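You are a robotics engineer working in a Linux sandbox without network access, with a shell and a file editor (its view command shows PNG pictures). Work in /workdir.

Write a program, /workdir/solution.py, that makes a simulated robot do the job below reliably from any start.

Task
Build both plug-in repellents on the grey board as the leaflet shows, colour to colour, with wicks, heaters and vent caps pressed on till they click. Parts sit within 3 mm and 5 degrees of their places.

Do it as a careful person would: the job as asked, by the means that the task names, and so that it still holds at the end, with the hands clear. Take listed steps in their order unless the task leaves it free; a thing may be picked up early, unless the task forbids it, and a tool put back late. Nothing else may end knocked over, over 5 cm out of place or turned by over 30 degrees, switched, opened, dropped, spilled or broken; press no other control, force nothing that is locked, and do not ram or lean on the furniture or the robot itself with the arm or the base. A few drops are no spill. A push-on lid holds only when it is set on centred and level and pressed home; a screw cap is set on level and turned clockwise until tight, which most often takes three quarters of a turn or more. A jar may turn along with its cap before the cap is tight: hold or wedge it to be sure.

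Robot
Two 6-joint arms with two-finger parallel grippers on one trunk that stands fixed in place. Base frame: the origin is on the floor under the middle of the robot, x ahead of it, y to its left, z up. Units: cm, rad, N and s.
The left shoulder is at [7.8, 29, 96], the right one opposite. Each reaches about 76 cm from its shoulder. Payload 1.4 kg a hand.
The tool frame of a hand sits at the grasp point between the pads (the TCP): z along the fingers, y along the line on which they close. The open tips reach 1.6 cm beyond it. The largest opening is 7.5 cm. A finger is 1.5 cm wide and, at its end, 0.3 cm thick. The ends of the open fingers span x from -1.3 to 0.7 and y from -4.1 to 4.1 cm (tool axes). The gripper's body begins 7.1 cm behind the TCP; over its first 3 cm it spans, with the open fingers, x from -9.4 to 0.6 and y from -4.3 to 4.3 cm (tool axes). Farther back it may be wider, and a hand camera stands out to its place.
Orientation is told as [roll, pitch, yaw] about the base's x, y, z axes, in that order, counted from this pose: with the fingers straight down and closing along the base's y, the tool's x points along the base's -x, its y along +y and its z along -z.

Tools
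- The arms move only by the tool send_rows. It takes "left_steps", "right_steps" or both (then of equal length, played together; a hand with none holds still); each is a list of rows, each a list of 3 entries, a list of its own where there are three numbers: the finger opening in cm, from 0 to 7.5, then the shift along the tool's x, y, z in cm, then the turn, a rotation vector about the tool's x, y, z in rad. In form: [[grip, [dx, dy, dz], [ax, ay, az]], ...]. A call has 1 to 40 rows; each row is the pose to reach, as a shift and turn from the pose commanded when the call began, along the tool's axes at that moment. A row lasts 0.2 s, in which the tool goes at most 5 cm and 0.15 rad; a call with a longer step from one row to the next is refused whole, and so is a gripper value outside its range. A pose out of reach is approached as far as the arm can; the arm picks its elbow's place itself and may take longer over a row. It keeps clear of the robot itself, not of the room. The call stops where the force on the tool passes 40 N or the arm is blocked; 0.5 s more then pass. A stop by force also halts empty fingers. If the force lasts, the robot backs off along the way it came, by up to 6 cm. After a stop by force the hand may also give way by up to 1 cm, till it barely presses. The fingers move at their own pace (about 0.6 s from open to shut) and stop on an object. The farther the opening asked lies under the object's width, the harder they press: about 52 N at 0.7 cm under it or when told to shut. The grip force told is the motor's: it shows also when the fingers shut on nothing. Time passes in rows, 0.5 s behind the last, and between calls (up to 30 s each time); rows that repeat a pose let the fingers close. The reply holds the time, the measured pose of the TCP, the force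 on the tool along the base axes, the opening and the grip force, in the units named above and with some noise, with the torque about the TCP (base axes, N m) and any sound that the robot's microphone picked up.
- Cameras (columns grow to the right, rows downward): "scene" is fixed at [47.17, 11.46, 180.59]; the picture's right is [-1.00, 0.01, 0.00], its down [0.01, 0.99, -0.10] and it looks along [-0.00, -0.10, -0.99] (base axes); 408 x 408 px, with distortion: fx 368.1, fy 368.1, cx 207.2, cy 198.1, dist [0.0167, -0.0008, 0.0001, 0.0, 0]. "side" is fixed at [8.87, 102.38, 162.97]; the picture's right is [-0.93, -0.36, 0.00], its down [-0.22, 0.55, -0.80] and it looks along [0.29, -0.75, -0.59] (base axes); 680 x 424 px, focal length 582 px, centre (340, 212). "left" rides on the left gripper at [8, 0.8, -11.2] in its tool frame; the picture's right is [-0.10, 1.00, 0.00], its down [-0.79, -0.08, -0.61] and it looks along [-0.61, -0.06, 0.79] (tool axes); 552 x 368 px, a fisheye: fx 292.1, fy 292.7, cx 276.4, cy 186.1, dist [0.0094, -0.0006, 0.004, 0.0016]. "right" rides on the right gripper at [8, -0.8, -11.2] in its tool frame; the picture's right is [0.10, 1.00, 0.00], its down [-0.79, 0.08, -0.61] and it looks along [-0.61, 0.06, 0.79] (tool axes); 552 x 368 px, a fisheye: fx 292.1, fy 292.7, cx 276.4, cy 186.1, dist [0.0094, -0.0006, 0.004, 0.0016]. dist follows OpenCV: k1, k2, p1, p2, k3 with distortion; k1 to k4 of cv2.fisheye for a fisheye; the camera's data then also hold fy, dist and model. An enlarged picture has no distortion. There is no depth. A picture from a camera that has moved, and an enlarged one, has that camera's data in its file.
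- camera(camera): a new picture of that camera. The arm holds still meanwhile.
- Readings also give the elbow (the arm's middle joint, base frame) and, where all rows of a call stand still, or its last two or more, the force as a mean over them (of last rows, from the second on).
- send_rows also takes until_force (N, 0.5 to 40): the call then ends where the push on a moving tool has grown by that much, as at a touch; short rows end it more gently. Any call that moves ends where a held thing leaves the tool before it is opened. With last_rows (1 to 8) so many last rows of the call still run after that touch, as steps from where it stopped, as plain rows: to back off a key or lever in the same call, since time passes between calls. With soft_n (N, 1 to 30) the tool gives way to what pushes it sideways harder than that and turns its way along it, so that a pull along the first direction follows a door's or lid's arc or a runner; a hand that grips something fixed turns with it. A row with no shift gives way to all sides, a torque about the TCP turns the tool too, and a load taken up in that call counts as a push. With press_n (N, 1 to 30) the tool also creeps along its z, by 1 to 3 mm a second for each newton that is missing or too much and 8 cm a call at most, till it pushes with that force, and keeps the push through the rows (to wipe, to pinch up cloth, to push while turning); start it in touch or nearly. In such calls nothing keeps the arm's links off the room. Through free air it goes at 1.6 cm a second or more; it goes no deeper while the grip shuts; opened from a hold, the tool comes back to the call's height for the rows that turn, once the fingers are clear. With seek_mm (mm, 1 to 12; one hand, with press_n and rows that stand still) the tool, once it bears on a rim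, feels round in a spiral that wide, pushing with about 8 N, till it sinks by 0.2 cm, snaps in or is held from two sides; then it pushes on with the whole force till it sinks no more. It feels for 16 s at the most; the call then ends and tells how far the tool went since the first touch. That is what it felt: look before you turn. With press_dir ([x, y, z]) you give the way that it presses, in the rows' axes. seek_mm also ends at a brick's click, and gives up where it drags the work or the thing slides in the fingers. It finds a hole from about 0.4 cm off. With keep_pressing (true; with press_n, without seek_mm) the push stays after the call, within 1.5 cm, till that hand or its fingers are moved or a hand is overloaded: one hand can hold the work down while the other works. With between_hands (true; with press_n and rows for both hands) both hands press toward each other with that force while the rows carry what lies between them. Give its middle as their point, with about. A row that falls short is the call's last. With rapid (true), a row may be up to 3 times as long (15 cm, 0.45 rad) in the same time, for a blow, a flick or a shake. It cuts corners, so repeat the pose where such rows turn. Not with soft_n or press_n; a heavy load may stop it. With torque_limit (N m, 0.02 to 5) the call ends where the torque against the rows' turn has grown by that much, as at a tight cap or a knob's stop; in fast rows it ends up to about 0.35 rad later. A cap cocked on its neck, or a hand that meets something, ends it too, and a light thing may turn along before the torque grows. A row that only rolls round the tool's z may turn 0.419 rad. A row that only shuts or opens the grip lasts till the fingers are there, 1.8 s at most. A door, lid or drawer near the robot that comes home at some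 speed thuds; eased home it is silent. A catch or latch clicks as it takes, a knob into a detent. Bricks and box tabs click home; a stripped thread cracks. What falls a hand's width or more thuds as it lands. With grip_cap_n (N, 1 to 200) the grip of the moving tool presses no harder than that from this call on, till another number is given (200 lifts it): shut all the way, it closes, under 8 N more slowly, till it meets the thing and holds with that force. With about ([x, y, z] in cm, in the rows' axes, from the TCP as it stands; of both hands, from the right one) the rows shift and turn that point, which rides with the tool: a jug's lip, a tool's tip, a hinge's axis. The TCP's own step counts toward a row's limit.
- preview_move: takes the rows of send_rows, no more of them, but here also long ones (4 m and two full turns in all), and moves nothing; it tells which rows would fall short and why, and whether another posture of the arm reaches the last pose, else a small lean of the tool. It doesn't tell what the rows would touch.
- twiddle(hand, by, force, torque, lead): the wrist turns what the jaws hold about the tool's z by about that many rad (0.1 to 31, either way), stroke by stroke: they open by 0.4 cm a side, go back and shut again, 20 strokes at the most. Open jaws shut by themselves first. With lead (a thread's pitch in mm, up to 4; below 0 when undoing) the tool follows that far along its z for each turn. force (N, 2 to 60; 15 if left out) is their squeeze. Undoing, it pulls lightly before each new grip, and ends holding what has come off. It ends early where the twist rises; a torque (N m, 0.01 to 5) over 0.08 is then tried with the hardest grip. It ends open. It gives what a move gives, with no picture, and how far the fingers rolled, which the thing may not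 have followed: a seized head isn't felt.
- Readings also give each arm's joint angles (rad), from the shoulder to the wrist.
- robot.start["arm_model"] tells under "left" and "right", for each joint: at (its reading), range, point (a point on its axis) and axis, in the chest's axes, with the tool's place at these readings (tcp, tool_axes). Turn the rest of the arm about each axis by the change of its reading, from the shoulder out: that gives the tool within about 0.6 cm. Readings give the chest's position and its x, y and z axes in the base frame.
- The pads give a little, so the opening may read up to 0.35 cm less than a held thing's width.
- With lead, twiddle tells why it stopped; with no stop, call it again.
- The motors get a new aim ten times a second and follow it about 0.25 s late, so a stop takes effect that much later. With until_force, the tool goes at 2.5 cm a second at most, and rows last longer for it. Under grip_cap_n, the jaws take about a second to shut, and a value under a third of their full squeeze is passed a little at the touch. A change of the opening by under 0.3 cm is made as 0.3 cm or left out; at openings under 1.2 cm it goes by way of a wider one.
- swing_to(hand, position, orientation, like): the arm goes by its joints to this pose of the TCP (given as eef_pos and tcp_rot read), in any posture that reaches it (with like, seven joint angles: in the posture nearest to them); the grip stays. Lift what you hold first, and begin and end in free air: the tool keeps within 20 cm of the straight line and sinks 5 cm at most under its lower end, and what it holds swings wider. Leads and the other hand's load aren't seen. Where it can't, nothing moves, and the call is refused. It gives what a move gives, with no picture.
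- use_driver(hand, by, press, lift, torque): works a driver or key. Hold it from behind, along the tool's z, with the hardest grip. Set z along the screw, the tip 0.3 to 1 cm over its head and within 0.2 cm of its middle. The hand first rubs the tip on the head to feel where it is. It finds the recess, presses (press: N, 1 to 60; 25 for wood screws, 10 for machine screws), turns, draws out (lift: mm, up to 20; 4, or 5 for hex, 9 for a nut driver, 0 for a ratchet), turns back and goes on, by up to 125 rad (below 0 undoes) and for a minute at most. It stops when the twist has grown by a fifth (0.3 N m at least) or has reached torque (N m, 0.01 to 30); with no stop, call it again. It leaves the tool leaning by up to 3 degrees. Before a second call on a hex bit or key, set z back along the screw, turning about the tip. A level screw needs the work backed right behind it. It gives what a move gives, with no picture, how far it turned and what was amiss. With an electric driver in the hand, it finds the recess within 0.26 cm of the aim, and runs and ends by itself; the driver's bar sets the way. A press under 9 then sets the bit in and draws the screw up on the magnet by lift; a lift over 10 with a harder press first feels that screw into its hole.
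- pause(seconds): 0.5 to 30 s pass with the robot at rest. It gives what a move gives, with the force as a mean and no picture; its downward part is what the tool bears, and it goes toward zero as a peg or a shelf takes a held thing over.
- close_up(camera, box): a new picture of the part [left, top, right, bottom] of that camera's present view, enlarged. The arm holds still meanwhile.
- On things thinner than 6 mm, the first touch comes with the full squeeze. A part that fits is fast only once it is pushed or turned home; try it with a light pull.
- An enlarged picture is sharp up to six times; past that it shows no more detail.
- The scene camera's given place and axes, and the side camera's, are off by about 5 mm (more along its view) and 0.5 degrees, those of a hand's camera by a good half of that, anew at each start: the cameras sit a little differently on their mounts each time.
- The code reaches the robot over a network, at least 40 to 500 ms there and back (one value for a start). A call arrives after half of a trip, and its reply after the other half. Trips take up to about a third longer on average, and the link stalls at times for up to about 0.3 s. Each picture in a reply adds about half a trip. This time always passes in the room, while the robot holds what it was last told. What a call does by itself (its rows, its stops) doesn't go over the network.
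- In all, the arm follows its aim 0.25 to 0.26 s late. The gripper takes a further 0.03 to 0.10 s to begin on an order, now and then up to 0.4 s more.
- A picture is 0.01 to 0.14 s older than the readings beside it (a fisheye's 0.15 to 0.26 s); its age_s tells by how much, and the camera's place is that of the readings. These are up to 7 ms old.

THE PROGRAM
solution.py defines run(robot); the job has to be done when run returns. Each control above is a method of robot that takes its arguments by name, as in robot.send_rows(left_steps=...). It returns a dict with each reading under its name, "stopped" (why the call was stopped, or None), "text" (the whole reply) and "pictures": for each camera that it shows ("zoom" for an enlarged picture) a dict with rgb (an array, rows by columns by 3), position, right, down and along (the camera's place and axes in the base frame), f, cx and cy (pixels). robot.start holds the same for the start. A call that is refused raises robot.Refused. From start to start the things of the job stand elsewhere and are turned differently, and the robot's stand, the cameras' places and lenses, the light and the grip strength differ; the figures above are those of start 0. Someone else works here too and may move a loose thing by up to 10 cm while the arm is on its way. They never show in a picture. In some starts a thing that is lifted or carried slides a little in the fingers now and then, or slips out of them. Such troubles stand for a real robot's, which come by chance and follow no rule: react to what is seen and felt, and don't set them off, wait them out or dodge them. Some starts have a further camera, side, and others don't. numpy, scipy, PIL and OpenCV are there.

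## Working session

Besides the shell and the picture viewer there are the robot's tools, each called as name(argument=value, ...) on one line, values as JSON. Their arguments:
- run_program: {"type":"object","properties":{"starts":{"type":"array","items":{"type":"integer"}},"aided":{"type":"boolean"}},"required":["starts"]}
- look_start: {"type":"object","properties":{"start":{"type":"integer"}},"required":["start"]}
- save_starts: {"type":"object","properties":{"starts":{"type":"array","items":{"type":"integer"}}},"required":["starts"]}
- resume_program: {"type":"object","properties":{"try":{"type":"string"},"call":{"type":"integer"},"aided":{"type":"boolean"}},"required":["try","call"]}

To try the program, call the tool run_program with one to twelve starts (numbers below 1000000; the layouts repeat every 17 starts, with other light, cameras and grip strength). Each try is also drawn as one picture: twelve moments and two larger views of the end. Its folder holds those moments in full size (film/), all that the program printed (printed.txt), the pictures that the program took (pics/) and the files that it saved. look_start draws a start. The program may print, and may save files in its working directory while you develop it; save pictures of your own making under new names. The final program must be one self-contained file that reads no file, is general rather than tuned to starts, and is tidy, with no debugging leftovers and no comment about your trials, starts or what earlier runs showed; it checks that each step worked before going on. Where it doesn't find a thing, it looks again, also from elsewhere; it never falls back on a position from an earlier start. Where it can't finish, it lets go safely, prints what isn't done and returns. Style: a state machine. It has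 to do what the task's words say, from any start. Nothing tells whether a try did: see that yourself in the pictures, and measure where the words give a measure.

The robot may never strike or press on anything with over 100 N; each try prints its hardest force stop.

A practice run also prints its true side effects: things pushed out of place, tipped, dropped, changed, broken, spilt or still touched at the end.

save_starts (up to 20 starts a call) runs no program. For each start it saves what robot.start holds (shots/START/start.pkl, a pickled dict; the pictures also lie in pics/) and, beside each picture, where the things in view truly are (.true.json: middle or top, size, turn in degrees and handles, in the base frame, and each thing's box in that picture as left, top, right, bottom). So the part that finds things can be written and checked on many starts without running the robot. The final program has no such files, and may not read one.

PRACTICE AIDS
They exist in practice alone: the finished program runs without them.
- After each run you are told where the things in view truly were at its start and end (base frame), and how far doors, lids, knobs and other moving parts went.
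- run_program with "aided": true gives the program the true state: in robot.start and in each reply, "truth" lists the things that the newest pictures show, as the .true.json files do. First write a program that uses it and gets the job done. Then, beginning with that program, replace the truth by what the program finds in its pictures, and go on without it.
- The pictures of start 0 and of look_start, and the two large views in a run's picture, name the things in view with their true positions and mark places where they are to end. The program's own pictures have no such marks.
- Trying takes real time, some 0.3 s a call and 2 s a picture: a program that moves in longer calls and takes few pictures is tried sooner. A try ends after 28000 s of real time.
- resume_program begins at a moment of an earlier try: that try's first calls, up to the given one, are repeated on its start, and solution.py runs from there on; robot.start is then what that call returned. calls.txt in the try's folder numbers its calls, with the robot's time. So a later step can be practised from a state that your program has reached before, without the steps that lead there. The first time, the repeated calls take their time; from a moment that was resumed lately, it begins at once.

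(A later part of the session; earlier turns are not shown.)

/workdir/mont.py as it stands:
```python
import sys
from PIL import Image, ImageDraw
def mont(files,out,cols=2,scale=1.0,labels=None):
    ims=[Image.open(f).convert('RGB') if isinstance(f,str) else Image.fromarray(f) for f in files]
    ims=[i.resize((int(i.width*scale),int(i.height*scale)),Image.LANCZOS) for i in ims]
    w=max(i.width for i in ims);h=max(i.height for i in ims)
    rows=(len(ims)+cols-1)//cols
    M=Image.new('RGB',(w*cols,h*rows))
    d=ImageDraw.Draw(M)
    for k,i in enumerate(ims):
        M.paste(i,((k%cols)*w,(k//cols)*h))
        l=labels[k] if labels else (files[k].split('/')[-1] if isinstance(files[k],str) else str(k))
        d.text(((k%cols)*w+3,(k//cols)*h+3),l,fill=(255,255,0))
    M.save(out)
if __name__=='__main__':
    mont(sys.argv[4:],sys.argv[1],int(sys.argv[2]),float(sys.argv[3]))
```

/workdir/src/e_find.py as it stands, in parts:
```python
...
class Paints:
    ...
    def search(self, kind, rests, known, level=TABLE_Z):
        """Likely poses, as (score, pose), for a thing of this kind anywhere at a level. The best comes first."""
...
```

run_program(starts=[137,138,140,142])

```text
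start 137: the program ran to its end; ended at 191 s after 96 calls; force stops 1, the hardest at 46 N; side effects: none; picture: runs/026_start137/film.png
truly, at the start (base frame, cm): repellent board middle [53.5, 15.6, 77.2], turned -92.0 degrees; refill bottle middle [43.3, 54.4, 76.7], turned 77.0 degrees; refill bottle middle [37.0, 19.3, 76.7], turned -115.0 degrees; wick plug middle [37.8, 29.8, 75.1], turned 42.0 degrees; orange heater middle [55.5, 33.4, 79.7], turned -90.0 degrees; orange vent cap middle [51.2, 43.1, 74.8], turned -133.0 degrees; wick plug middle [54.5, -25.8, 75.1], turned -142.0 degrees; blue heater middle [56.3, -2.5, 79.7], turned -85.0 degrees; blue vent cap middle [38.6, 7.9, 74.8], turned -50.0 degrees; parts block middle [52.3, 33.4, 76.3], turned -90.0 degrees; parts block middle [53.1, -2.8, 76.3], turned -85.0 degrees; leaflet middle [74.4, 15.4, 87.3], turned -88.0 degrees
truly, at the end (base frame, cm): repellent board middle [53.5, 15.6, 77.2], turned -92.0 degrees; refill bottle middle [52.0, 21.7, 77.8], turned -89.0 degrees; refill bottle middle [51.5, 10.2, 77.9], turned -87.0 degrees; wick plug middle [37.8, 29.8, 75.1], turned 42.0 degrees; orange heater middle [55.3, 36.9, 79.7], turned -90.0 degrees; orange vent cap middle [51.2, 43.1, 74.8], turned -133.0 degrees; wick plug middle [54.5, -25.8, 75.1], turned -142.0 degrees; blue heater middle [56.3, -2.5, 79.7], turned -85.0 degrees; blue vent cap middle [38.6, 7.9, 74.8], turned -50.0 degrees
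Trouble: the bottle slipped in the fingers
Trouble: the bottle does not sit on its place
Trouble: the bottle is not where it was
Trouble: the fingers don't get down to the bottle
Trouble: the bottle is out of reach
Trouble: the bottle is out of reach
Trouble: the bottle is out of reach
Trouble: the bottle is out of reach
Trouble: the bottle is out of reach
Not done: orange bottle, orange wick, blue wick, orange heater, blue heater, orange cap, blue cap

start 138: the program ran to its end; ended at 479 s after 228 calls; force stops 1, the hardest at 40 N; side effects: none; picture: runs/026_start138/film.png
truly, at the start (base frame, cm): repellent board middle [44.3, 5.0, 77.2], turned -90.0 degrees; refill bottle middle [33.9, 19.4, 76.7], turned -159.0 degrees; refill bottle middle [54.5, -26.0, 76.7], turned 179.0 degrees; wick plug middle [30.0, -7.5, 75.1], turned -121.0 degrees; orange heater middle [45.5, 28.2, 79.7], turned -93.0 degrees; orange vent cap middle [51.1, 36.1, 74.8], turned -68.0 degrees; wick plug middle [44.9, -24.9, 75.1], turned 175.0 degrees; blue heater middle [46.4, -16.3, 79.7], turned -98.0 degrees; blue vent cap middle [27.2, 3.5, 74.8], turned -151.0 degrees; pink gift box lid flap middle [39.3, -55.2, 74.1], turned to 0.0 degrees (shut 90.0, open 0.0); pink gift box left lid wing middle [29.0, -63.8, 74.1], turned to 0.0 degrees (shut 90.0, open 0.0); pink gift box lid middle [39.3, -64.0, 74.1], turned to 0.0 degrees (shut 90.0, open 0.0); parts block middle [42.3, 28.4, 76.3], turned -93.0 degrees; pink gift box left back ear middle [28.0, -73.4, 74.1], turned to 0.0 degrees (shut 90.0, open 0.0); parts block middle [43.3, -15.8, 76.3], turned -98.0 degrees; pink gift box right lid wing middle [49.6, -63.8, 74.1], turned to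 0.0 degrees (shut 90.0, open 0.0)
truly, at the end (base frame, cm): repellent board middle [44.3, 5.0, 77.2], turned -90.0 degrees; refill bottle middle [42.3, 10.4, 77.9], turned -135.0 degrees; refill bottle middle [49.1, -9.5, 76.7], turned -172.0 degrees; wick plug middle [42.3, 10.4, 79.4], turned -135.0 degrees; orange heater middle [45.5, 28.2, 79.7], turned -93.0 degrees; orange vent cap middle [51.1, 36.1, 74.8], turned -68.0 degrees; wick plug middle [42.9, 0.6, 77.2], turned -26.0 degrees; blue heater middle [46.4, -16.3, 79.7], turned -98.0 degrees; blue vent cap middle [27.2, 3.5, 74.8], turned -151.0 degrees
truly, parts that move: pink gift box lid flap turns from 90 (shut) to 0 (open) degrees: 0 at the start, 0 to 0 on the way, 0 at the end; pink gift box left lid wing turns from 90 (shut) to 0 (open) degrees: 0 at the start, 0 to 0 on the way, 0 at the end; pink gift box lid turns from 90 (shut) to 0 (open) degrees: 0 at the start, 0 to 0 on the way, 0 at the end; pink gift box left back ear turns from 90 (shut) to 0 (open) degrees: 0 at the start, 0 to 0 on the way, 0 at the end; pink gift box right lid wing turns from 90 (shut) to 0 (open) degrees: 0 at the start, 0 to 0 on the way, 0 at the end; pink gift box back wall turns from 90 (shut) to 0 (open) degrees: -0 at the start, -0 to -0 on the way, -0 at the end
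Trouble: the bottle slipped in the fingers
Trouble: the bottle slipped in the fingers
Trouble: the wick is not where it was
Trouble: the wick slipped in the fingers
Trouble: the wick does not sit on its place
Trouble: the wick is not where it was
Trouble: the wick is not where it was
Trouble: the wick is not where it was
Trouble: the wick is not where it was
Trouble: the wick is not where it was
Not done: blue wick, orange heater, blue heater, orange cap, blue cap

start 140: the program ran to its end; ended at 455 s after 214 calls; force stops 0; side effects: none; picture: runs/026_start140/film.png
truly, at the start (base frame, cm): repellent board middle [54.0, 2.3, 77.2], turned -78.0 degrees; refill bottle middle [61.3, 33.7, 76.7], turned -62.0 degrees; refill bottle middle [59.8, -15.0, 76.7], turned 81.0 degrees; wick plug middle [39.8, 41.6, 75.1], turned 111.0 degrees; orange heater middle [47.4, 21.0, 79.7], turned -115.0 degrees; orange vent cap middle [51.2, 33.8, 74.8], turned 88.0 degrees; wick plug middle [38.6, 5.9, 75.1], turned -32.0 degrees; blue heater middle [49.4, -15.9, 79.7], turned -75.0 degrees; blue vent cap middle [37.7, -6.9, 74.8], turned 124.0 degrees; parts block middle [44.5, 22.4, 76.3], turned -115.0 degrees; parts block middle [46.3, -16.7, 76.3], turned -75.0 degrees
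truly, at the end (base frame, cm): repellent board middle [54.0, 2.3, 77.2], turned -78.0 degrees; refill bottle middle [51.0, 7.3, 77.9], turned -5.0 degrees; refill bottle middle [53.2, -3.5, 77.9], turned 61.0 degrees; wick plug middle [53.2, -3.5, 79.4], turned 128.0 degrees; orange heater middle [53.1, 7.8, 81.4], turned -78.0 degrees; orange vent cap middle [51.2, 33.8, 74.8], turned 88.0 degrees; wick plug middle [51.0, 7.3, 79.4], turned -126.0 degrees; blue heater middle [52.9, -9.5, 77.5], turned 9.0 degrees; blue vent cap middle [37.7, -6.9, 74.8], turned 124.0 degrees
truly, parts that move: pink gift box lid flap turns from 90 (shut) to 0 (open) degrees: 0 at the start, 0 to 0 on the way, 0 at the end
Trouble: the bottle slipped in the fingers
Trouble: the bottle does not sit on its place
Trouble: the wick slipped in the fingers
Trouble: the wick does not sit on its place
Trouble: the heater slipped in the fingers
Trouble: the heater does not sit on its place
Trouble: the heater is out of reach
Trouble: the heater is out of reach
Trouble: the heater is out of reach
Trouble: the heater is out of reach
Trouble: the heater is out of reach
Trouble: the heater is out of reach
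Not done: blue heater, orange cap, blue cap

start 142: the program ran to its end; ended at 464 s after 239 calls; force stops 0; side effects: none; picture: runs/026_start142/film.png
truly, at the start (base frame, cm): repellent board middle [54.0, 16.8, 77.2], turned -76.0 degrees; refill bottle middle [51.0, 46.0, 76.7], turned -59.0 degrees; refill bottle middle [53.9, -14.1, 76.7], turned -79.0 degrees; wick plug middle [40.8, 7.9, 75.1], turned 1.0 degrees; orange heater middle [53.0, 37.1, 79.7], turned -97.0 degrees; orange vent cap middle [37.7, 27.0, 74.8], turned -173.0 degrees; wick plug middle [64.6, -27.4, 75.1], turned -174.0 degrees; blue heater middle [56.1, -3.5, 79.7], turned -92.0 degrees; blue vent cap middle [41.3, -14.0, 74.8], turned -37.0 degrees; pink gift box left lid wing middle [39.0, -53.8, 74.1], turned to 0.0 degrees (shut 90.0, open 0.0); pink gift box left back ear middle [38.0, -63.4, 74.1], turned to 0.0 degrees (shut 90.0, open 0.0); pink gift box lid flap middle [49.3, -45.2, 74.1], turned to 0.0 degrees (shut 90.0, open 0.0); pink gift box lid middle [49.3, -54.0, 74.1], turned to 0.0 degrees (shut 90.0, open 0.0); parts block middle [49.8, 37.5, 76.3], turned -97.0 degrees; pink gift box back wall middle [49.3, -63.3, 74.1], turned to -0.0 degrees (shut 90.0, open 0.0); pink gift box left side middle [38.0, -73.2, 74.1], turned to 0.0 degrees (shut 90.0, open 0.0)
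truly, at the end (base frame, cm): repellent board middle [54.0, 16.9, 77.2], turned -76.0 degrees; refill bottle middle [50.9, 21.8, 77.9], turned -132.0 degrees; refill bottle middle [53.4, 11.0, 77.9], turned -73.0 degrees; wick plug middle [50.9, 21.8, 79.4], turned -68.0 degrees; orange heater middle [55.3, 31.3, 76.3], turned 179.0 degrees; orange vent cap middle [37.7, 27.0, 74.8], turned -173.0 degrees; wick plug middle [53.4, 11.0, 79.4], turned 0.0 degrees; blue heater middle [55.5, 11.6, 81.4], turned -77.0 degrees; blue vent cap middle [41.3, -14.0, 74.8], turned -37.0 degrees
truly, parts that move: pink gift box left lid wing turns from 90 (shut) to 0 (open) degrees: 0 at the start, 0 to 0 on the way, 0 at the end; pink gift box left back ear turns from 90 (shut) to 0 (open) degrees: 0 at the start, 0 to 0 on the way, 0 at the end; pink gift box lid flap turns from 90 (shut) to 0 (open) degrees: 0 at the start, 0 to 0 on the way, 0 at the end; pink gift box lid turns from 90 (shut) to 0 (open) degrees: 0 at the start, 0 to 0 on the way, 0 at the end; pink gift box back wall turns from 90 (shut) to 0 (open) degrees: -0 at the start, -0 to -0 on the way, -0 at the end; pink gift box left side turns from 90 (shut) to 0 (open) degrees: 0 at the start, 0 to 0 on the way, 0 at the end; pink gift box right lid wing turns from 90 (shut) to 0 (open) degrees: 0 at the start, 0 to 0 on the way, 0 at the end; pink gift box right back ear turns from 90 (shut) to 0 (open) degrees: 0 at the start, 0 to 0 on the way, 0 at the end
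Trouble: the bottle slipped in the fingers
Trouble: the bottle does not sit on its place
Trouble: the fingers missed the wick
Trouble: the wick slipped in the fingers
Trouble: the heater slipped in the fingers
Trouble: the heater does not sit on its place
Trouble: the heater is out of reach
Trouble: the heater is out of reach
Trouble: the heater is out of reach
Trouble: the heater is out of reach
Trouble: the heater is out of reach
Trouble: the heater is out of reach
Trouble: the heater is out of reach
Trouble: the heater is out of reach
Not done: orange heater, orange cap, blue cap
```

```bash
cd /workdir; sed -n '/DROPPED/,$p' runs/026_start137/notes.txt | grep -v -E "  arm |check (board|block|heater|cap|wick)|state (carry|fetch|choose|glance)" | sed -E 's/ +/ /g' | cut -c1-150 | head -70; ls runs/026_start137/film | tail -4
```

```text
[24 43s 123] DROPPED bottle 8 12 [51.96 21.7 86.08]
[25 45s 128] TROUBLE the bottle slipped in the fingers
[25 45s 128] state recover
[27 47s 132] state verify
[28 47s 134] sight board False 0.88 [-0.26 0.13 -0.25] [-0.99 0.93 0.46] [ 0.02 -0.02 1. ]
[28 47s 135] measure False 0.23
[29 47s 138] measure True 0.2
[29 47s 138] seated [-0. 0. 0.32] [0. 0. 0.] 0.0
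[29 47s 138] TROUBLE the bottle does not sit on its place
[29 47s 138] state recover
[30 50s 141] state survey
[32 55s 153] check bottle 0.62 [0. 0. 0.]
[34 55s 159] confirm bottle 0.73 0.43 [51.93 21.99 78.32] [-1. -0. 0.]
[34 55s 160] confirm bottle 0.7 0.31 [52.22 22.54 78.13] [-0.96 0.27 -0.12]
[34 55s 160] confirm bottle 0.62 0.15 [52.24 23.6 79.25] [-0. -0. 1.]
[34 55s 160] confirm bottle 0.73 0.42 [51.93 21.99 78.32] [-1. -0. 0.]
[34 55s 162] choose ('bottle', 'blue') [37.2 19.82 76.7 ] [2.7, 4.5, 0.5, 4.5] ('left', 3.5, True)
[36 66s 181] sight bottle False 0.87 [-0.34 0.18 0.2 ] [-1.08 -0.36 0. ] [ 0.01 -0.01 1. ]
[38 69s 187] down None [-0.06 0.06 -0.01] [ 0.1 0.1 -0.2]
[39 70s 191] gripped 3.39 26.9 [ 0.08 -0.01 0.15]
[41 74s 205] state insert
[42 74s 207] sight board False 0.89 [ 0.25 -0.31 -0.16] [ 1.04 0.43 -0.15] [-0.02 -0.01 1. ]
[42 74s 207] measure False 0.86
[42 74s 207] held [-0.36 0.02 0.18] [-0.08 0.39 0.03]
[42 74s 207] align [-0.19 0.12 7.06] 0.33
[44 77s 219] sight board False 0.78 [-0.02 0.06 0. ] [-0.11 0.07 -0.02] [ 0. -0. 1.]
[44 77s 219] measure False 0.91
[44 77s 219] held [-0. -0. 0.01] [ 0.08 0.48 -0.06]
[44 77s 219] align [-0.1 -0.19 1.76] 0.22
[45 80s 232] lowered True [0.15 0.07 0.11] [-1.2 -0.4 0.8]
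[47 82s 240] state verify
[48 82s 242] sight board False 0.8 [0.08 0.08 0.12] [-0.02 -0.17 0.13] [0. 0. 1.]
[48 82s 242] measure False 0.87
[48 82s 242] seated [-0. -0.07 0.2 ] [-0.08 -0.38 0. ] 0.11
[49 82s 245] choose ('bottle', 'orange') [51.93 21.99 78.32] [5.1] ('left', 1.55, True)
[51 87s 262] sight bottle True 0.45 [ 0.03 -0.31 -0.3 ] [16.5 -7.79 3.77] [ 0.95 -0.02 -0.31]
[51 87s 263] choose ('bottle', 'orange') [51.93 21.99 78.69] [30.0] ('left', 1.55, True)
[51 87s 263] state make_room
[51 87s 263] drag left 22.1 [52.48 33.98 76.35] [-0.01 3.5 0. ]
[53 99s 289] sight block False 0.92 [-0.08 0.39 0.23] [ 0.14 0.56 -0.02] [0. 0.01 1. ]
[55 102s 296] down None [ 0.09 0.03 -0.02] [-0.5 0.4 1.1]
[57 106s 319] shoved [-0.12 3.26 -0.08] [-2.6 -1.3 0.2] 6.01 None
[58 107s 325] shoved [-0.08 3.57 -0.01] [-0.3 -0.5 -1.8] 6.01 None
[60 109s 332] state survey
[63 114s 345] confirm block 0.76 0.84 [52.3 37.48 76.35] [0. 0. 1.]
[64 114s 346] confirm heater 0.91 0.91 [55.54 37.46 79.7 ] [-0. 0. 1.]
[64 114s 347] check bottle 0.73 [0. 0. 0.]
[64 114s 347] choose ('bottle', 'orange') [51.93 21.99 78.69] [28.6] ('left', 1.55, True)
[64 114s 347] state make_room
[66 124s 368] sight bottle False 0.78 [ 0.22 0.01 -0.26] [ 9.68 -4.1 1.46] [ 0.88 -0.01 -0.48]
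[68 125s 373] sight bottle False 0.76 [ 0.02 -0.09 -0.02] [ 0.4 -0.07 -0.2 ] [ 0.95 0. -0.32]
[70 127s 378] sight bottle False 0.77 [-0.01 0.01 -0.03] [ 0.05 -0. -0.04] [ 0.95 0. -0.31]
[71 128s 382] choose ('bottle', 'orange') [51.93 21.99 78.69] [30.8] ('right', 1.55, False)
[71 128s 382] state make_room
[74 144s 418] mount 0.92 [ 0.2 0.04 -0.04]
[75 144s 421] sight bottle False 0.38 [ 0.16 0. -0.51] [ 2.89 -1.13 0.38] [ 0.92 -0.16 -0.36]
[75 144s 421] TROUBLE the bottle is not where it was
[75 144s 421] state recover
[76 147s 426] state survey
[79 154s 446] confirm bottle 0.86 0.47 [51.81 21.97 78.69] [ 0.94 -0.16 -0.31]
[79 154s 446] confirm bottle 0.83 0.43 [52.05 22.49 78.69] [0.94 0.16 0.31]
[79 154s 446] check bottle 0.73 [-0.05 -0.04 -0. ]
[79 154s 447] choose ('bottle', 'orange') [51.81 21.97 78.69] [32.3] ('left', 1.55, False)
[79 154s 447] state make_room
[81 163s 473] sight bottle True 0.74 [ 0.64 0.42 -0.74] [ 0.36 -0.53 0.91] [-0.82 0.48 -0.32]
[83 170s 491] sight bottle False 0.69 [0.18 0.29 0.22] [ 0.04 -0.09 0.29] [-0.82 0.48 -0.32]
[87 177s 507] down stopped in row 4 (left hand): the force on the tool changed by as much as was asked; the commanded pose now lies on the row's line,
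[87 177s 507] TROUBLE the fingers don't get down to the bottle
[87 177s 507] state recover
[88 178s 509] state survey
08_163s.png
09_186s.png
10_189s.png
11_191s.png
```

```bash
cd /workdir && python3 mont.py /tmp/m.png 4 0.6 runs/026_start137/fit029_*.jpg runs/026_start137/fit066_*.jpg runs/026_start137/fit083_*.jpg runs/026_start137/fit028_*board.jpg; for s in 138 140 142; do echo == $s; grep -E "DROPPED|TROUBLE|True 0\.[0-9]+ \[|choose|confirm (wick|heater)|seated|HEARD thud|drag" runs/026_start$s/notes.txt | grep -v "state" | sed -E 's/ +/ /g' | cut -c1-135 | awk '/DROPPED/{n++} n>=2' | head -48; done
```

```text
== 138
[103 197s 592] DROPPED wick 6 10 [ 36.26 -16.73 85.09]
[104 199s 596] TROUBLE the wick slipped in the fingers
[109 208s 629] confirm wick 0.95 0.62 [35.22 -6.97 75.04] [-0.98 0.04 0.19]
[109 208s 629] confirm wick 0.83 0.51 [34.88 -8.83 75.04] [-0.98 0.04 0.19]
[109 208s 629] confirm wick 0.95 0.62 [35.22 -6.97 75.04] [-0.98 0.04 0.19]
[109 208s 629] confirm wick 0.94 0.62 [35.21 -7.02 75.05] [-0.98 0. 0.2 ]
[109 208s 630] choose ('wick', 'blue') [35.22 -6.97 75.04] [1.4] ('right', 2.3, True)
[111 219s 651] sight wick True 0.89 [ 0.01 0.03 -0.99] [10.25 -1.88 -1.62] [ 1. -0. 0.01]
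[111 219s 652] choose ('wick', 'blue') [35.22 -6.97 75.15] [2.9] ('right', 2.3, True)
[128 242s 747] seated [ 0.06 0.05 -0.38] [0.68 0.89 0. ] 0.08
[131 248s 771] seated [-0. 0.07 -0.73] [-0.18 0.17 0. ] 0.07
[139 259s 809] seated [-0. 0.07 -0.73] [-0.18 0.17 0. ] 0.07
[139 259s 809] TROUBLE the wick does not sit on its place
[143 268s 838] confirm wick 0.64 0.14 [72.6 21.01 75.04] [-0.98 0.02 0.2 ]
[143 268s 838] confirm wick 0.59 0.16 [72.71 23.01 75.15] [-1. -0. 0.]
[143 268s 838] confirm wick 0.66 0.1 [72.83 20.99 75.04] [-0.98 -0.05 0.19]
[143 268s 838] confirm wick 0.69 0.17 [73.08 21.17 75.05] [-0.98 0. 0.2 ]
[144 268s 841] confirm wick 0.62 0.16 [71.97 22.7 75.05] [-0.98 -0.1 0.17]
[144 268s 841] confirm wick 0.65 0.12 [73.11 20.88 75.03] [-0.96 0.22 0.2 ]
[144 268s 842] confirm wick 0.66 0.1 [72.88 21.1 75.04] [-0.98 -0.05 0.19]
[144 268s 842] confirm wick 0.69 0.11 [72.98 21.21 75.05] [-0.98 0. 0.2 ]
[145 268s 845] confirm wick 0.57 0.12 [ 53.7 -15.37 75.15] [-1. 0. -0.]
[145 268s 845] confirm wick 0.53 0.08 [ 53.76 -18.25 75.15] [-1. -0. -0.]
[145 268s 845] confirm wick 0.57 0.09 [ 54.26 -15.44 75.15] [-1. -0. 0.]
[145 268s 845] confirm wick 0.56 0.11 [ 54.27 -15.31 75.04] [-0.98 0. 0.2 ]
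[146 268s 856] confirm wick 0.69 0.16 [73.1 21.2 75.05] [-0.98 0. 0.2 ]
[146 268s 856] confirm wick 0.58 0.23 [72.99 23.43 75.04] [-0.98 -0. -0.2 ]
[146 268s 856] confirm wick 0.66 0.05 [73.06 20.85 75.04] [-0.98 -0.05 0.19]
[146 268s 856] confirm wick 0.69 0.1 [73.13 21.16 75.05] [-0.98 0. 0.2 ]
[147 268s 859] confirm wick 0.56 0.08 [ 54.4 -18.07 75.04] [-0.98 0. 0.2 ]
[147 268s 859] confirm wick 0.51 0.07 [ 52.32 -14.14 75.04] [-0.98 -0. -0.2 ]
[147 268s 859] confirm wick 0.57 0.11 [ 54.27 -16.01 75.15] [-1. -0. 0.]
[147 268s 859] confirm wick 0.56 0.08 [ 54.4 -18.07 75.04] [-0.98 0. 0.2 ]
[150 268s 884] confirm wick 0.71 0.17 [53.98 3.79 76.87] [-0.92 -0.06 -0.4 ]
[150 268s 885] confirm wick 0.56 0.31 [56.24 1.21 77.65] [-1. 0. -0.]
[150 268s 885] confirm wick 0.7 0.18 [54. 2.01 76.8 ] [-0.92 -0.01 -0.39]
[150 268s 885] confirm wick 0.69 0.11 [54.08 3.89 77.01] [-0.83 0. 0.56]
[151 268s 889] confirm wick 0.71 0.15 [53.95 3.13 76.81] [-0.9 0.15 -0.4 ]
[151 268s 889] confirm wick 0.55 0.44 [56.25 2.15 77.65] [-1. -0. 0.]
[151 268s 889] confirm wick 0.71 0.16 [53.95 3.13 76.81] [-0.9 0.15 -0.4 ]
[151 268s 890] confirm wick 0.71 0.15 [54.04 3.21 76.41] [-0.74 -0.3 0.61]
[152 268s 894] confirm wick 0.71 0.2 [54. 2.16 76.8 ] [-0.92 0.07 -0.39]
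[152 268s 894] confirm wick 0.55 0.37 [56.24 1.51 77.65] [-1. -0. -0.]
[152 268s 894] confirm wick 0.71 0.19 [54.01 2.21 76.8 ] [-0.92 -0.01 -0.39]
[152 268s 894] confirm wick 0.7 0.11 [54.1 4.12 76.95] [-0.83 0. 0.56]
[155 268s 907] confirm wick 0.8 0.17 [ 54.83 -15.02 76.6 ] [-0.77 -0.11 0.63]
[155 268s 908] confirm wick 0.72 0.11 [ 55.96 -13.51 78.01] [-0.91 0.26 -0.33]
[155 268s 908] confirm wick 0.83 0.15 [ 54.42 -17.72 77.09] [-0.84 0.16 0.51]
== 140
[74 142s 422] DROPPED wick 34 38 [50.55 7.05 85.73]
[75 144s 427] TROUBLE the wick slipped in the fingers
[79 146s 438] seated [ 0. -0. 1.] [0. 0. 0.] 0.0
[79 146s 438] TROUBLE the wick does not sit on its place
[83 157s 470] confirm wick 0.75 0.75 [48.38 12.55 75.3 ] [-1. 0.05 -0.09]
[83 157s 471] confirm wick 0.72 0.53 [47.34 14.36 75.05] [-0.98 -0.11 0.17]
[83 157s 471] confirm wick 0.75 0.75 [48.38 12.55 75.3 ] [-1. 0.05 -0.09]
[83 157s 471] confirm wick 0.75 0.6 [47.36 14.33 75.05] [-0.98 -0. 0.2 ]
[83 157s 482] choose ('wick', 'orange') [38.36 5.37 75.15] [2.2, 8.3, 2.6, 8.4] ('left', 2.3, True)
[99 200s 595] seated [-0.02 0. 0.07] [ 0.02 -0.57 0. ] 0.09
[101 204s 607] seated [-0.06 0.02 0.09] [-0.03 -0.08 0. ] 0.07
[108 215s 644] seated [-0.05 0.03 -0.01] [-0.13 0.01 -0. ] 0.06
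[109 215s 653] choose ('wick', 'blue') [48.38 12.55 75.3 ] [8.7] ('left', 1.3, False)
[111 226s 677] sight wick True 0.84 [ 0.16 0.31 -0.04] [-5.57 -3.06 1.37] [ 0.75 0.63 -0.2 ]
[111 226s 684] choose ('wick', 'blue') [48.38 12.55 75.47] [9.0] ('left', 1.3, False)
[123 253s 764] choose ('wick', 'blue') [41.93 34.47 75.04] [1.8] ('left', 2.3, True)
[125 258s 776] sight wick True 0.94 [-0.05 0.24 -0.12] [-7.97 1.88 -2.29] [-1. 0.01 0.06]
[125 258s 776] choose ('wick', 'blue') [41.93 34.47 75.15] [3.7] ('left', 2.3, True)
[147 312s 1033] seated [-0.02 0.02 0.08] [ 0.18 -0.15 -0. ] 0.03
[149 315s 1042] seated [0.03 0.03 0.11] [-0.13 -0.41 0. ] 0.04
[157 328s 1087] seated [ 0.05 0.01 -0.02] [-0.22 -0.56 -0. ] 0.05
[158 328s 1090] choose ('heater', 'orange') [47.03 20.59 79.7 ] [2.3, 1.8] ('left', 5.0, True)
[173 352s 1177] seated [-0.01 -0. 0.03] [ 2.21 -0.43 -0.11] 0.16
[180 363s 1225] seated [-0.05 0. 0.05] [-0.24 0.08 -0.39] 0.06
[181 363s 1229] choose ('heater', 'blue') [ 49.25 -16.31 79.7 ] [1.8] ('right', 5.0, True)
[189 384s 1296] DROPPED heater 3 7 [55.26 -3.21 86.47]
[190 388s 1303] TROUBLE the heater slipped in the fingers
[194 390s 1315] seated [ 0. -0. 0.6] [0. 0. 0.] 0.0
[194 390s 1315] TROUBLE the heater does not sit on its place
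[199 399s 1338] confirm heater 0.5 0.15 [52.32 -8.85 76.56] [-0.04 0.1 0.99]
[199 399s 1339] confirm heater 0.5 0.15 [52.32 -8.85 76.56] [-0.04 0.1 0.99]
[199 399s 1339] confirm heater 0.62 0.09 [50.82 -9.28 78.92] [-0.01 -0.92 -0.4 ]
[199 399s 1340] confirm heater 0.49 0.07 [51.51 -8.94 77.44] [-0.11 -0.4 -0.91]
[199 399s 1340] confirm heater 0.71 0.18 [ 52.72 -10.5 76.56] [ 0.92 -0.06 0.39]
[199 399s 1341] confirm heater 0.65 0.21 [52.66 -9.3 77.11] [-0.97 -0.2 -0.1 ]
[200 399s 1349] confirm heater 0.41 0.1 [ 57.29 -10.09 76.08] [-0. 0.23 0.97]
[200 399s 1350] confirm heater 0.41 0.07 [ 56.82 -10.82 76.09] [-0. 0.23 0.97]
[200 399s 1350] confirm heater 0.46 0.18 [51.16 -8.03 79.62] [-0.3 -0.84 0.45]
[200 399s 1350] confirm heater 0.42 0.04 [ 56.78 -11.56 76.56] [-0. -0.24 -0.97]
[200 399s 1351] confirm heater 0.61 0.19 [ 52.86 -10.48 76.62] [ 0.92 -0.06 0.39]
[200 399s 1351] confirm heater 0.56 0.18 [52.62 -9.72 77.01] [-0.99 -0.11 0.1 ]
[201 399s 1363] confirm heater 0.71 0.19 [ 52.76 -10.44 76.59] [ 0.92 -0.04 0.38]
[201 399s 1363] confirm heater 0.5 0.17 [52.3 -8.86 76.56] [-0.04 0.1 0.99]
[201 399s 1364] confirm heater 0.62 0.09 [50.83 -9.37 78.97] [ 0.03 -0.92 -0.4 ]
[201 399s 1364] confirm heater 0.48 0.11 [51.1 -8.88 77.51] [-0.15 -0.37 -0.92]
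[201 399s 1365] confirm heater 0.71 0.19 [ 52.76 -10.44 76.59] [ 0.92 -0.04 0.38]
[201 399s 1365] confirm heater 0.66 0.15 [52.52 -9.32 76.93] [-0.92 -0.08 -0.39]
[202 399s 1375] confirm heater 0.62 0.09 [50.85 -9.23 78.97] [ 0.03 -0.92 -0.4 ]
== 142
[151 316s 1014] DROPPED wick 6 10 [43.63 11.04 81.79]
[152 318s 1018] TROUBLE the wick slipped in the fingers
[157 326s 1047] confirm wick 0.94 0.9 [41.78 13.48 75.04] [-0.98 0.06 0.19]
[157 326s 1047] confirm wick 0.85 0.49 [41.17 11.5 75.04] [-0.98 0.05 0.19]
[157 326s 1048] confirm wick 0.94 0.9 [41.78 13.48 75.04] [-0.98 0.06 0.19]
[157 326s 1048] confirm wick 0.94 0.9 [41.77 13.48 75.05] [-0.98 0. 0.2 ]
[157 326s 1049] choose ('wick', 'blue') [41.78 13.48 75.04] [2.2] ('left', 2.3, True)
[159 338s 1070] sight wick True 0.9 [-0.38 1.69 0.02] [-0.58 0.25 0.09] [-0.98 -0. 0.2 ]
[178 364s 1173] seated [-0.02 0.27 0.64] [ 5.04 -3.14 -0. ] 0.48
[180 367s 1183] seated [-0.17 0.2 0.72] [ 5.35 -2.33 0. ] 0.48
[188 381s 1248] seated [-0.17 -0.09 0.05] [0.44 0.69 0. ] 0.19
[189 381s 1251] choose ('heater', 'orange') [51.95 36.39 79.7 ] [2.1, 2.3] ('left', 5.0, True)
[197 394s 1296] DROPPED heater 2 6 [51.8 21.41 87.45]
[198 397s 1303] TROUBLE the heater slipped in the fingers
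[202 399s 1314] seated [-0. -0. 0.6] [0. 0. 0.] 0.0
[202 399s 1314] TROUBLE the heater does not sit on its place
[206 407s 1338] confirm heater 0.89 0.65 [54.18 30.6 76.31] [-0.99 -0.11 0. ]
[206 407s 1339] confirm heater 0.48 0.11 [54.22 29.94 76.08] [-0. 0.23 0.97]
[206 407s 1339] confirm heater 0.75 0.29 [51.12 30.55 78.7 ] [ 0. -1. 0.]
[206 407s 1339] confirm heater 0.47 0.08 [58.9 30.81 76.6 ] [-0. -0.24 -0.97]
[206 407s 1340] confirm heater 0.73 0.55 [54.17 29.6 76.31] [ 0.99 -0.11 -0. ]
[206 407s 1340] confirm heater 0.89 0.65 [54.18 30.6 76.31] [-0.99 -0.11 0. ]
[206 407s 1341] choose ('heater', 'blue') [55.34 -4.17 79.7 ] [None, 2.5] ('left', 5.0, True)
[221 439s 1427] seated [-0.02 0. 0.02] [ 1.95 0.01 -0.79] 0.15
[228 449s 1468] seated [-0.05 0. 0.04] [-0.48 -0.3 -1.13] 0.12
[229 449s 1470] choose ('heater', 'orange') [54.18 30.6 76.31] [None] None
[229 449s 1470] TROUBLE the heater is out of reach
[232 458s 1487] choose ('heater', 'orange') [54.18 30.6 76.31] [None] None
[232 458s 1487] TROUBLE the heater is out of reach
[233 458s 1490] choose ('heater', 'orange') [54.18 30.6 76.31] [None] None
[233 458s 1490] TROUBLE the heater is out of reach
[234 458s 1493] choose ('heater', 'orange') [54.18 30.6 76.31] [None] None
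[234 458s 1493] TROUBLE the heater is out of reach
[235 458s 1496] choose ('heater', 'orange') [54.18 30.6 76.31] [None] None
[235 458s 1496] TROUBLE the heater is out of reach
[236 458s 1498] choose ('heater', 'orange') [54.18 30.6 76.31] [None] None
[236 458s 1499] TROUBLE the heater is out of reach
[237 458s 1502] choose ('heater', 'orange') [54.18 30.6 76.31] [None] None
[237 458s 1502] TROUBLE the heater is out of reach
[238 458s 1505] choose ('heater', 'orange') [54.18 30.6 76.31] [None] None
[238 458s 1505] TROUBLE the heater is out of reach
```

View /tmp/m.png

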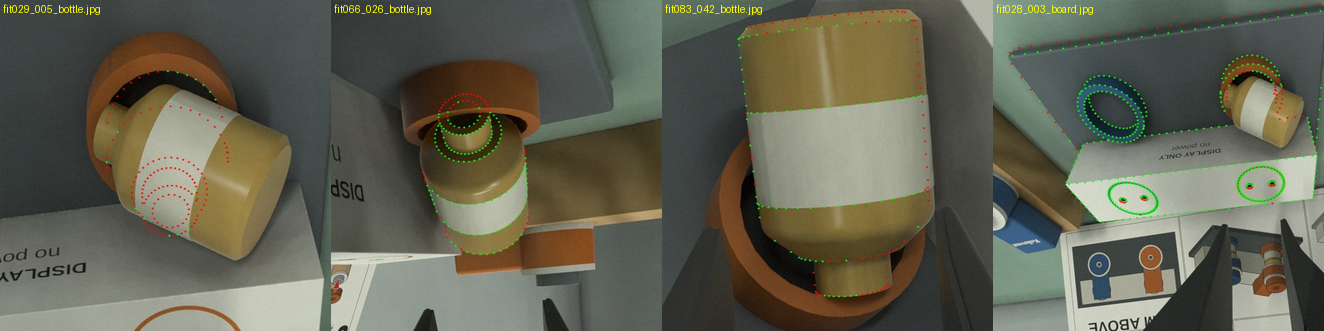

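```bash
cd /workdir && for f in runs/*/notes.txt; do awk -v f=$f '/gripped/{g=$0} /DROPPED/{d=1} /state /{ps=s; s=$NF} /TROUBLE the .* slipped|HEARD thud/{ if(!d && s!="recover") {split(g,a," "); print f, "grasp", a[2], "|", $0, "| in", s}; if($0~/TROUBLE/) d=0 }' $f; done | cut -c1-170; ls runs | wc -l; sed -n '/^\[2[0-9] /,/^\[60 /p' runs/026_start138/notes.txt | grep -E "DROPPED|TROUBLE|confirm bottle|choose|thud" | sed -E 's/ +/ /g' | cut -c1-120
```

```text
runs/021_start27/notes.txt grasp 130s | [73 144s 1019]   HEARD thud | in carry
runs/021_start27/notes.txt grasp 130s | [73 144s 1019] TROUBLE the wick slipped in the fingers | in carry
runs/025_start115/notes.txt grasp 102s | [46 106s 432] TROUBLE the bottle slipped in the fingers | in carry
runs/025_start69/notes.txt grasp 193s | [118 197s 740]   HEARD thud | in carry
runs/025_start69/notes.txt grasp 193s | [118 197s 740] TROUBLE the wick slipped in the fingers | in carry
runs/025_start80/notes.txt grasp 158s | [96 164s 585] TROUBLE the wick slipped in the fingers | in carry
runs/025_start80/notes.txt grasp 192s | [109 194s 666] TROUBLE the wick slipped in the fingers | in fetch
runs/025_start96/notes.txt grasp 266s | [118 270s 1120]   HEARD thud | in carry
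runs/025_start96/notes.txt grasp 266s | [118 270s 1120] TROUBLE the wick slipped in the fingers | in carry
runs/025_start96/notes.txt grasp 294s | [142 321s 1340] TROUBLE the wick slipped in the fingers | in insert
runs/026_start138/notes.txt grasp 37s | [24 44s 130] TROUBLE the bottle slipped in the fingers | in insert
runs/026_start138/notes.txt grasp 63s | [37 67s 196]   HEARD thud | in carry
runs/026_start138/notes.txt grasp 193s | [103 197s 592]   HEARD thud | in carry
runs/026_start140/notes.txt grasp 39s | [24 44s 121]   HEARD thud | in carry
62
[24 44s 130] TROUBLE the bottle slipped in the fingers
[28 46s 143] state choose
[28 46s 143] choose ('bottle', 'blue') [ 54.88 -26.45 76.7 ] [0.4] ('right', 3.5, True)
[37 67s 196] HEARD thud
[37 67s 196] DROPPED bottle 6 10 [42.84 -0.78 86.14]
[38 70s 200] TROUBLE the bottle slipped in the fingers
[43 72s 212] state choose
[43 72s 220] choose ('wick', 'blue') [ 45.27 -25.38 75.15] [5.8, 2.2, 5.9, 2.5] ('right', 2.3, False)
[58 106s 316] state choose
[58 106s 319] choose ('wick', 'blue') [ 26.89 -25.38 75.04] [1.3, 2.2, 1.4, 2.5] ('left', 2.3, True)
```

```bash
cd /workdir && python3 mont.py /tmp/m.png 4 0.6 runs/026_start138/fit128_*wick.jpg runs/026_start138/fit139_*wick.jpg runs/026_start140/fit194_*heater.jpg runs/026_start140/fit193_*board.jpg runs/026_start142/fit201_*board.jpg ; ls runs/026_start138/ | grep -E "fit(12[0-9]|13[0-9])" | tr '\n' ' '; sed -n '/^\[111 /,/^\[140 /p' runs/026_start138/notes.txt | grep -v -E "  arm |state" | sed -E 's/ +/ /g' | cut -c1-120
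```

```text
fit120_043_wick.jpg fit120_044_wick.jpg fit120_045_bottle.jpg fit122_046_board.jpg fit123_047_wick.jpg fit123_048_bottle.jpg fit127_049_board.jpg fit127_050_wick.jpg fit128_051_wick.jpg fit130_052_board.jpg fit130_053_wick.jpg fit131_054_wick.jpg fit138_055_board.jpg fit138_056_wick.jpg fit139_057_wick.jpg [111 219s 651] sight wick True 0.89 [ 0.01 0.03 -0.99] [10.25 -1.88 -1.62] [ 1. -0. 0.01]
[111 219s 652] choose ('wick', 'blue') [35.22 -6.97 75.15] [2.9] ('right', 2.3, True)
[113 223s 661] sight wick False 0.88 [ 0. -0.07 -0.01] [ 0.25 -0.05 -0.14] [ 1. 0. -0.]
[115 226s 667] down None [-0.04 -0.01 0.06] [ 0. -0.1 0.7]
[116 227s 672] gripped 2.2 30.5 [0.03 0.03 0.01]
[119 234s 702] sight board False 0.91 [ 0. -0.03 0.16] [ 0.17 -0.21 0.04] [-0. 0. 1.]
[120 234s 705] measure False 0.74
[120 234s 705] held [-0.16 0. 0.2 ] [0.08 3.6 0.24]
[120 234s 706] support 0.25 [0.02 0.01 0. ]
[120 234s 706] align [0.13 0.38 6.04] 0.4
[122 236s 716] sight board False 0.87 [ 0.1 -0.15 0. ] [ 0.12 0.05 -0.22] [-0. -0. 1.]
[123 236s 719] measure False 0.73
[123 236s 719] held [ 0.01 0. -0.01] [-0.02 0.02 -0.07]
[123 236s 719] support 0.21 [0.01 0.01 0. ]
[123 236s 719] align [-0.06 -0. 5.42] 0.18
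[124 240s 732] lowered False [-0.03 0.05 1.03] [-0.7 -0.7 0.7]
[127 242s 742] sight board False 0.94 [0.01 0.07 0.09] [ 0.08 -0.12 -0.01] [-0. 0. 1.]
[127 242s 743] measure False 0.43
[128 242s 747] measure True 0.5
[128 242s 747] seated [ 0.06 0.05 -0.38] [0.68 0.89 0. ] 0.08
[130 248s 767] sight board False 0.86 [-0.07 0.05 -0.27] [ 0.18 0.21 -0.02] [-0. -0. 1.]
[130 248s 767] measure False 0.66
[131 248s 771] measure True 0.64
[131 248s 771] seated [-0. 0.07 -0.73] [-0.18 0.17 0. ] 0.07
[134 254s 786] touch [ 0.1 -0.03 -0.55] [0.75 1.01 4.95]
[135 256s 792] push 19 [0.6 1.79 6.78] [43.86 0.58 81.78] False
[136 258s 800] eased [ 1.49 2.32 -2.4 ] [ 0.54 3.22 17.61]
[138 259s 806] sight board False 0.85 [ 0.15 -0.05 0.23] [ 0.04 -0.17 0.21] [-0. 0. 1.]
[138 259s 806] measure False 0.3
[139 259s 809] measure True 0.31
[139 259s 809] seated [-0. 0.07 -0.73] [-0.18 0.17 0. ] 0.07
[139 259s 809] TROUBLE the wick does not sit on its place
```

View /tmp/m.png

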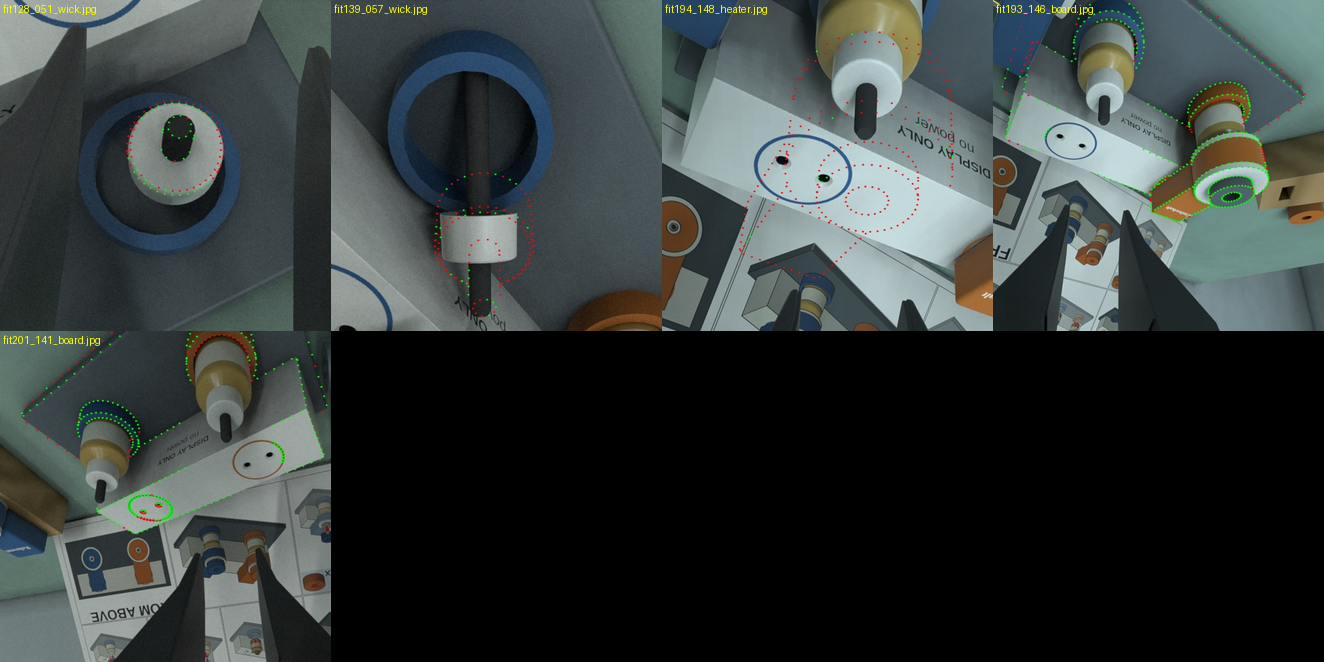

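```bash
cd /workdir && sed -n '/^\[38 /,/^\[44 /p' runs/026_start138/notes.txt | sed -E 's/ +/ /g' | cut -c1-120 | head -20; python3 mont.py /tmp/m.png 4 0.6 runs/026_start138/fit04[12]_*.jpg; python3 - <<'EOF'
import glob,re,collections
import numpy as np
S=collections.defaultdict(list)
for f in sorted(glob.glob('/workdir/runs/02[2-6]*/notes.txt')):
    part=None; last=None
    for l in open(f):
        m=re.search(r"choose \('(\w+)'",l)
        if m: part=m[1]
        m=re.search(r"measure (\w+) ([\d.]+)",l)
        if m: last=max(float(m[2]),last or 0)
        if re.search(r"\] (seated|held) ",l):
            S[part,l.split('] ')[1].split()[0]].append(last or 0); last=None
        m=re.search(r"support ([\d.]+)",l)
        if m: S['support',''].append(float(m[1]))
        m=re.search(r"sight (\w+) (?:\w+ )?\[?([\d.]+)",l)
        if m: S['sight',m[1]].append(float(m[2]))
for k,v in sorted(S.items()): print(k,len(v),np.sort(v)[:9].round(2),np.percentile(v,[25,50]))
EOF
```

```text
[38 70s 200] TROUBLE the bottle slipped in the fingers
[38 70s 200] state recover
[40 72s 205] state verify
[41 72s 206] sight board False 0.88 [ 0.26 -0.26 -0.1 ] [-0.14 0.94 -1.09] [ 0. -0.02 1. ]
[41 72s 206] arm right [0.11 0.24 0.18] [ 1.01 -2.45 1.11] q [0.69 0.72 1.16 1.04 0.21 0.67] [-2.06 0.32 -0.35]
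[41 72s 207] measure False 0.47
[42 72s 210] measure True 0.41
[42 72s 210] seated [ 0.04 -0.52 -1.42] [-0.18 0.97 0. ] 0.52
[42 72s 210] state glance
[43 72s 212] state choose
[43 72s 220] choose ('wick', 'blue') [ 45.27 -25.38 75.15] [5.8, 2.2, 5.9, 2.5] ('right', 2.3, False)
[43 72s 220] state fetch
[45 84s 244] sight wick False 0.92 [-0.27 0.17 -0.13] [0.07 0.68 0.04] [-1. 0. -0.01]
[45 84s 244] arm right [ 0.41 -0.42 -0. ] [-0.14 -3.44 1.23] q [ 0.09 0.91 1.17 1.17 -0.02 0.21] [-2.46 0.33 -0.7 ]
[47 87s 250] down None [ 0.02 -0. -0.01] [ 0.2 0.2 -0.1]
[48 88s 255] gripped 2.23 25.9 [-0.05 0.02 0.19]
[49 90s 262] state carry
[50 93s 274] state set_down
[51 93s 276] measure True 0.64
[51 93s 276] held [ 0.12 0.01 -0.28] [0.03 0.12 0.15]
('bottle', 'held') 67 [0.67 0.76 0.76 0.76 0.77 0.79 0.8  0.82 0.82] [0.835 0.87 ]
('bottle', 'seated') 28 [0.23 0.34 0.42 0.47 0.8  0.8  0.84 0.86 0.86] [0.855 0.88 ]
('cap', 'held') 26 [0.64 0.65 0.67 0.67 0.69 0.7  0.72 0.72 0.74] [0.72 0.77]
('cap', 'seated') 24 [0.79 0.83 0.85 0.86 0.86 0.87 0.87 0.88 0.88] [0.87  0.885]
('heater', 'held') 43 [0.59 0.68 0.69 0.72 0.72 0.75 0.77 0.77 0.78] [0.79 0.81]
('heater', 'seated') 30 [0.1  0.1  0.79 0.81 0.83 0.86 0.87 0.87 0.88] [0.8725 0.89  ]
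('sight', 'block') 9 [0.16 0.85 0.88 0.92 0.95 0.97 0.98 1.   1.  ] [0.88 0.95]
('sight', 'board') 324 [0.11 0.17 0.66 0.67 0.68 0.69 0.69 0.69 0.7 ] [0.8  0.85]
('sight', 'bottle') 54 [0.05 0.38 0.45 0.69 0.71 0.72 0.72 0.74 0.75] [0.77 0.82]
('sight', 'cap') 30 [0.73 0.76 0.82 0.82 0.83 0.83 0.84 0.84 0.86] [0.845 0.88 ]
('sight', 'heater') 24 [0.74 0.8  0.82 0.84 0.85 0.85 0.86 0.87 0.87] [0.8575 0.88  ]
('sight', 'wick') 85 [0.   0.07 0.07 0.12 0.15 0.18 0.2  0.33 0.35] [0.73 0.86]
('support', '') 48 [0.21 0.25 0.29 0.51 0.52 0.55 0.64 0.64 0.64] [0.6875 0.78  ]
('wick', 'held') 64 [0.5  0.52 0.54 0.56 0.56 0.56 0.58 0.58 0.58] [0.635 0.75 ]
('wick', 'seated') 61 [0.31 0.33 0.5  0.66 0.69 0.72 0.74 0.76 0.77] [0.8  0.86]
```

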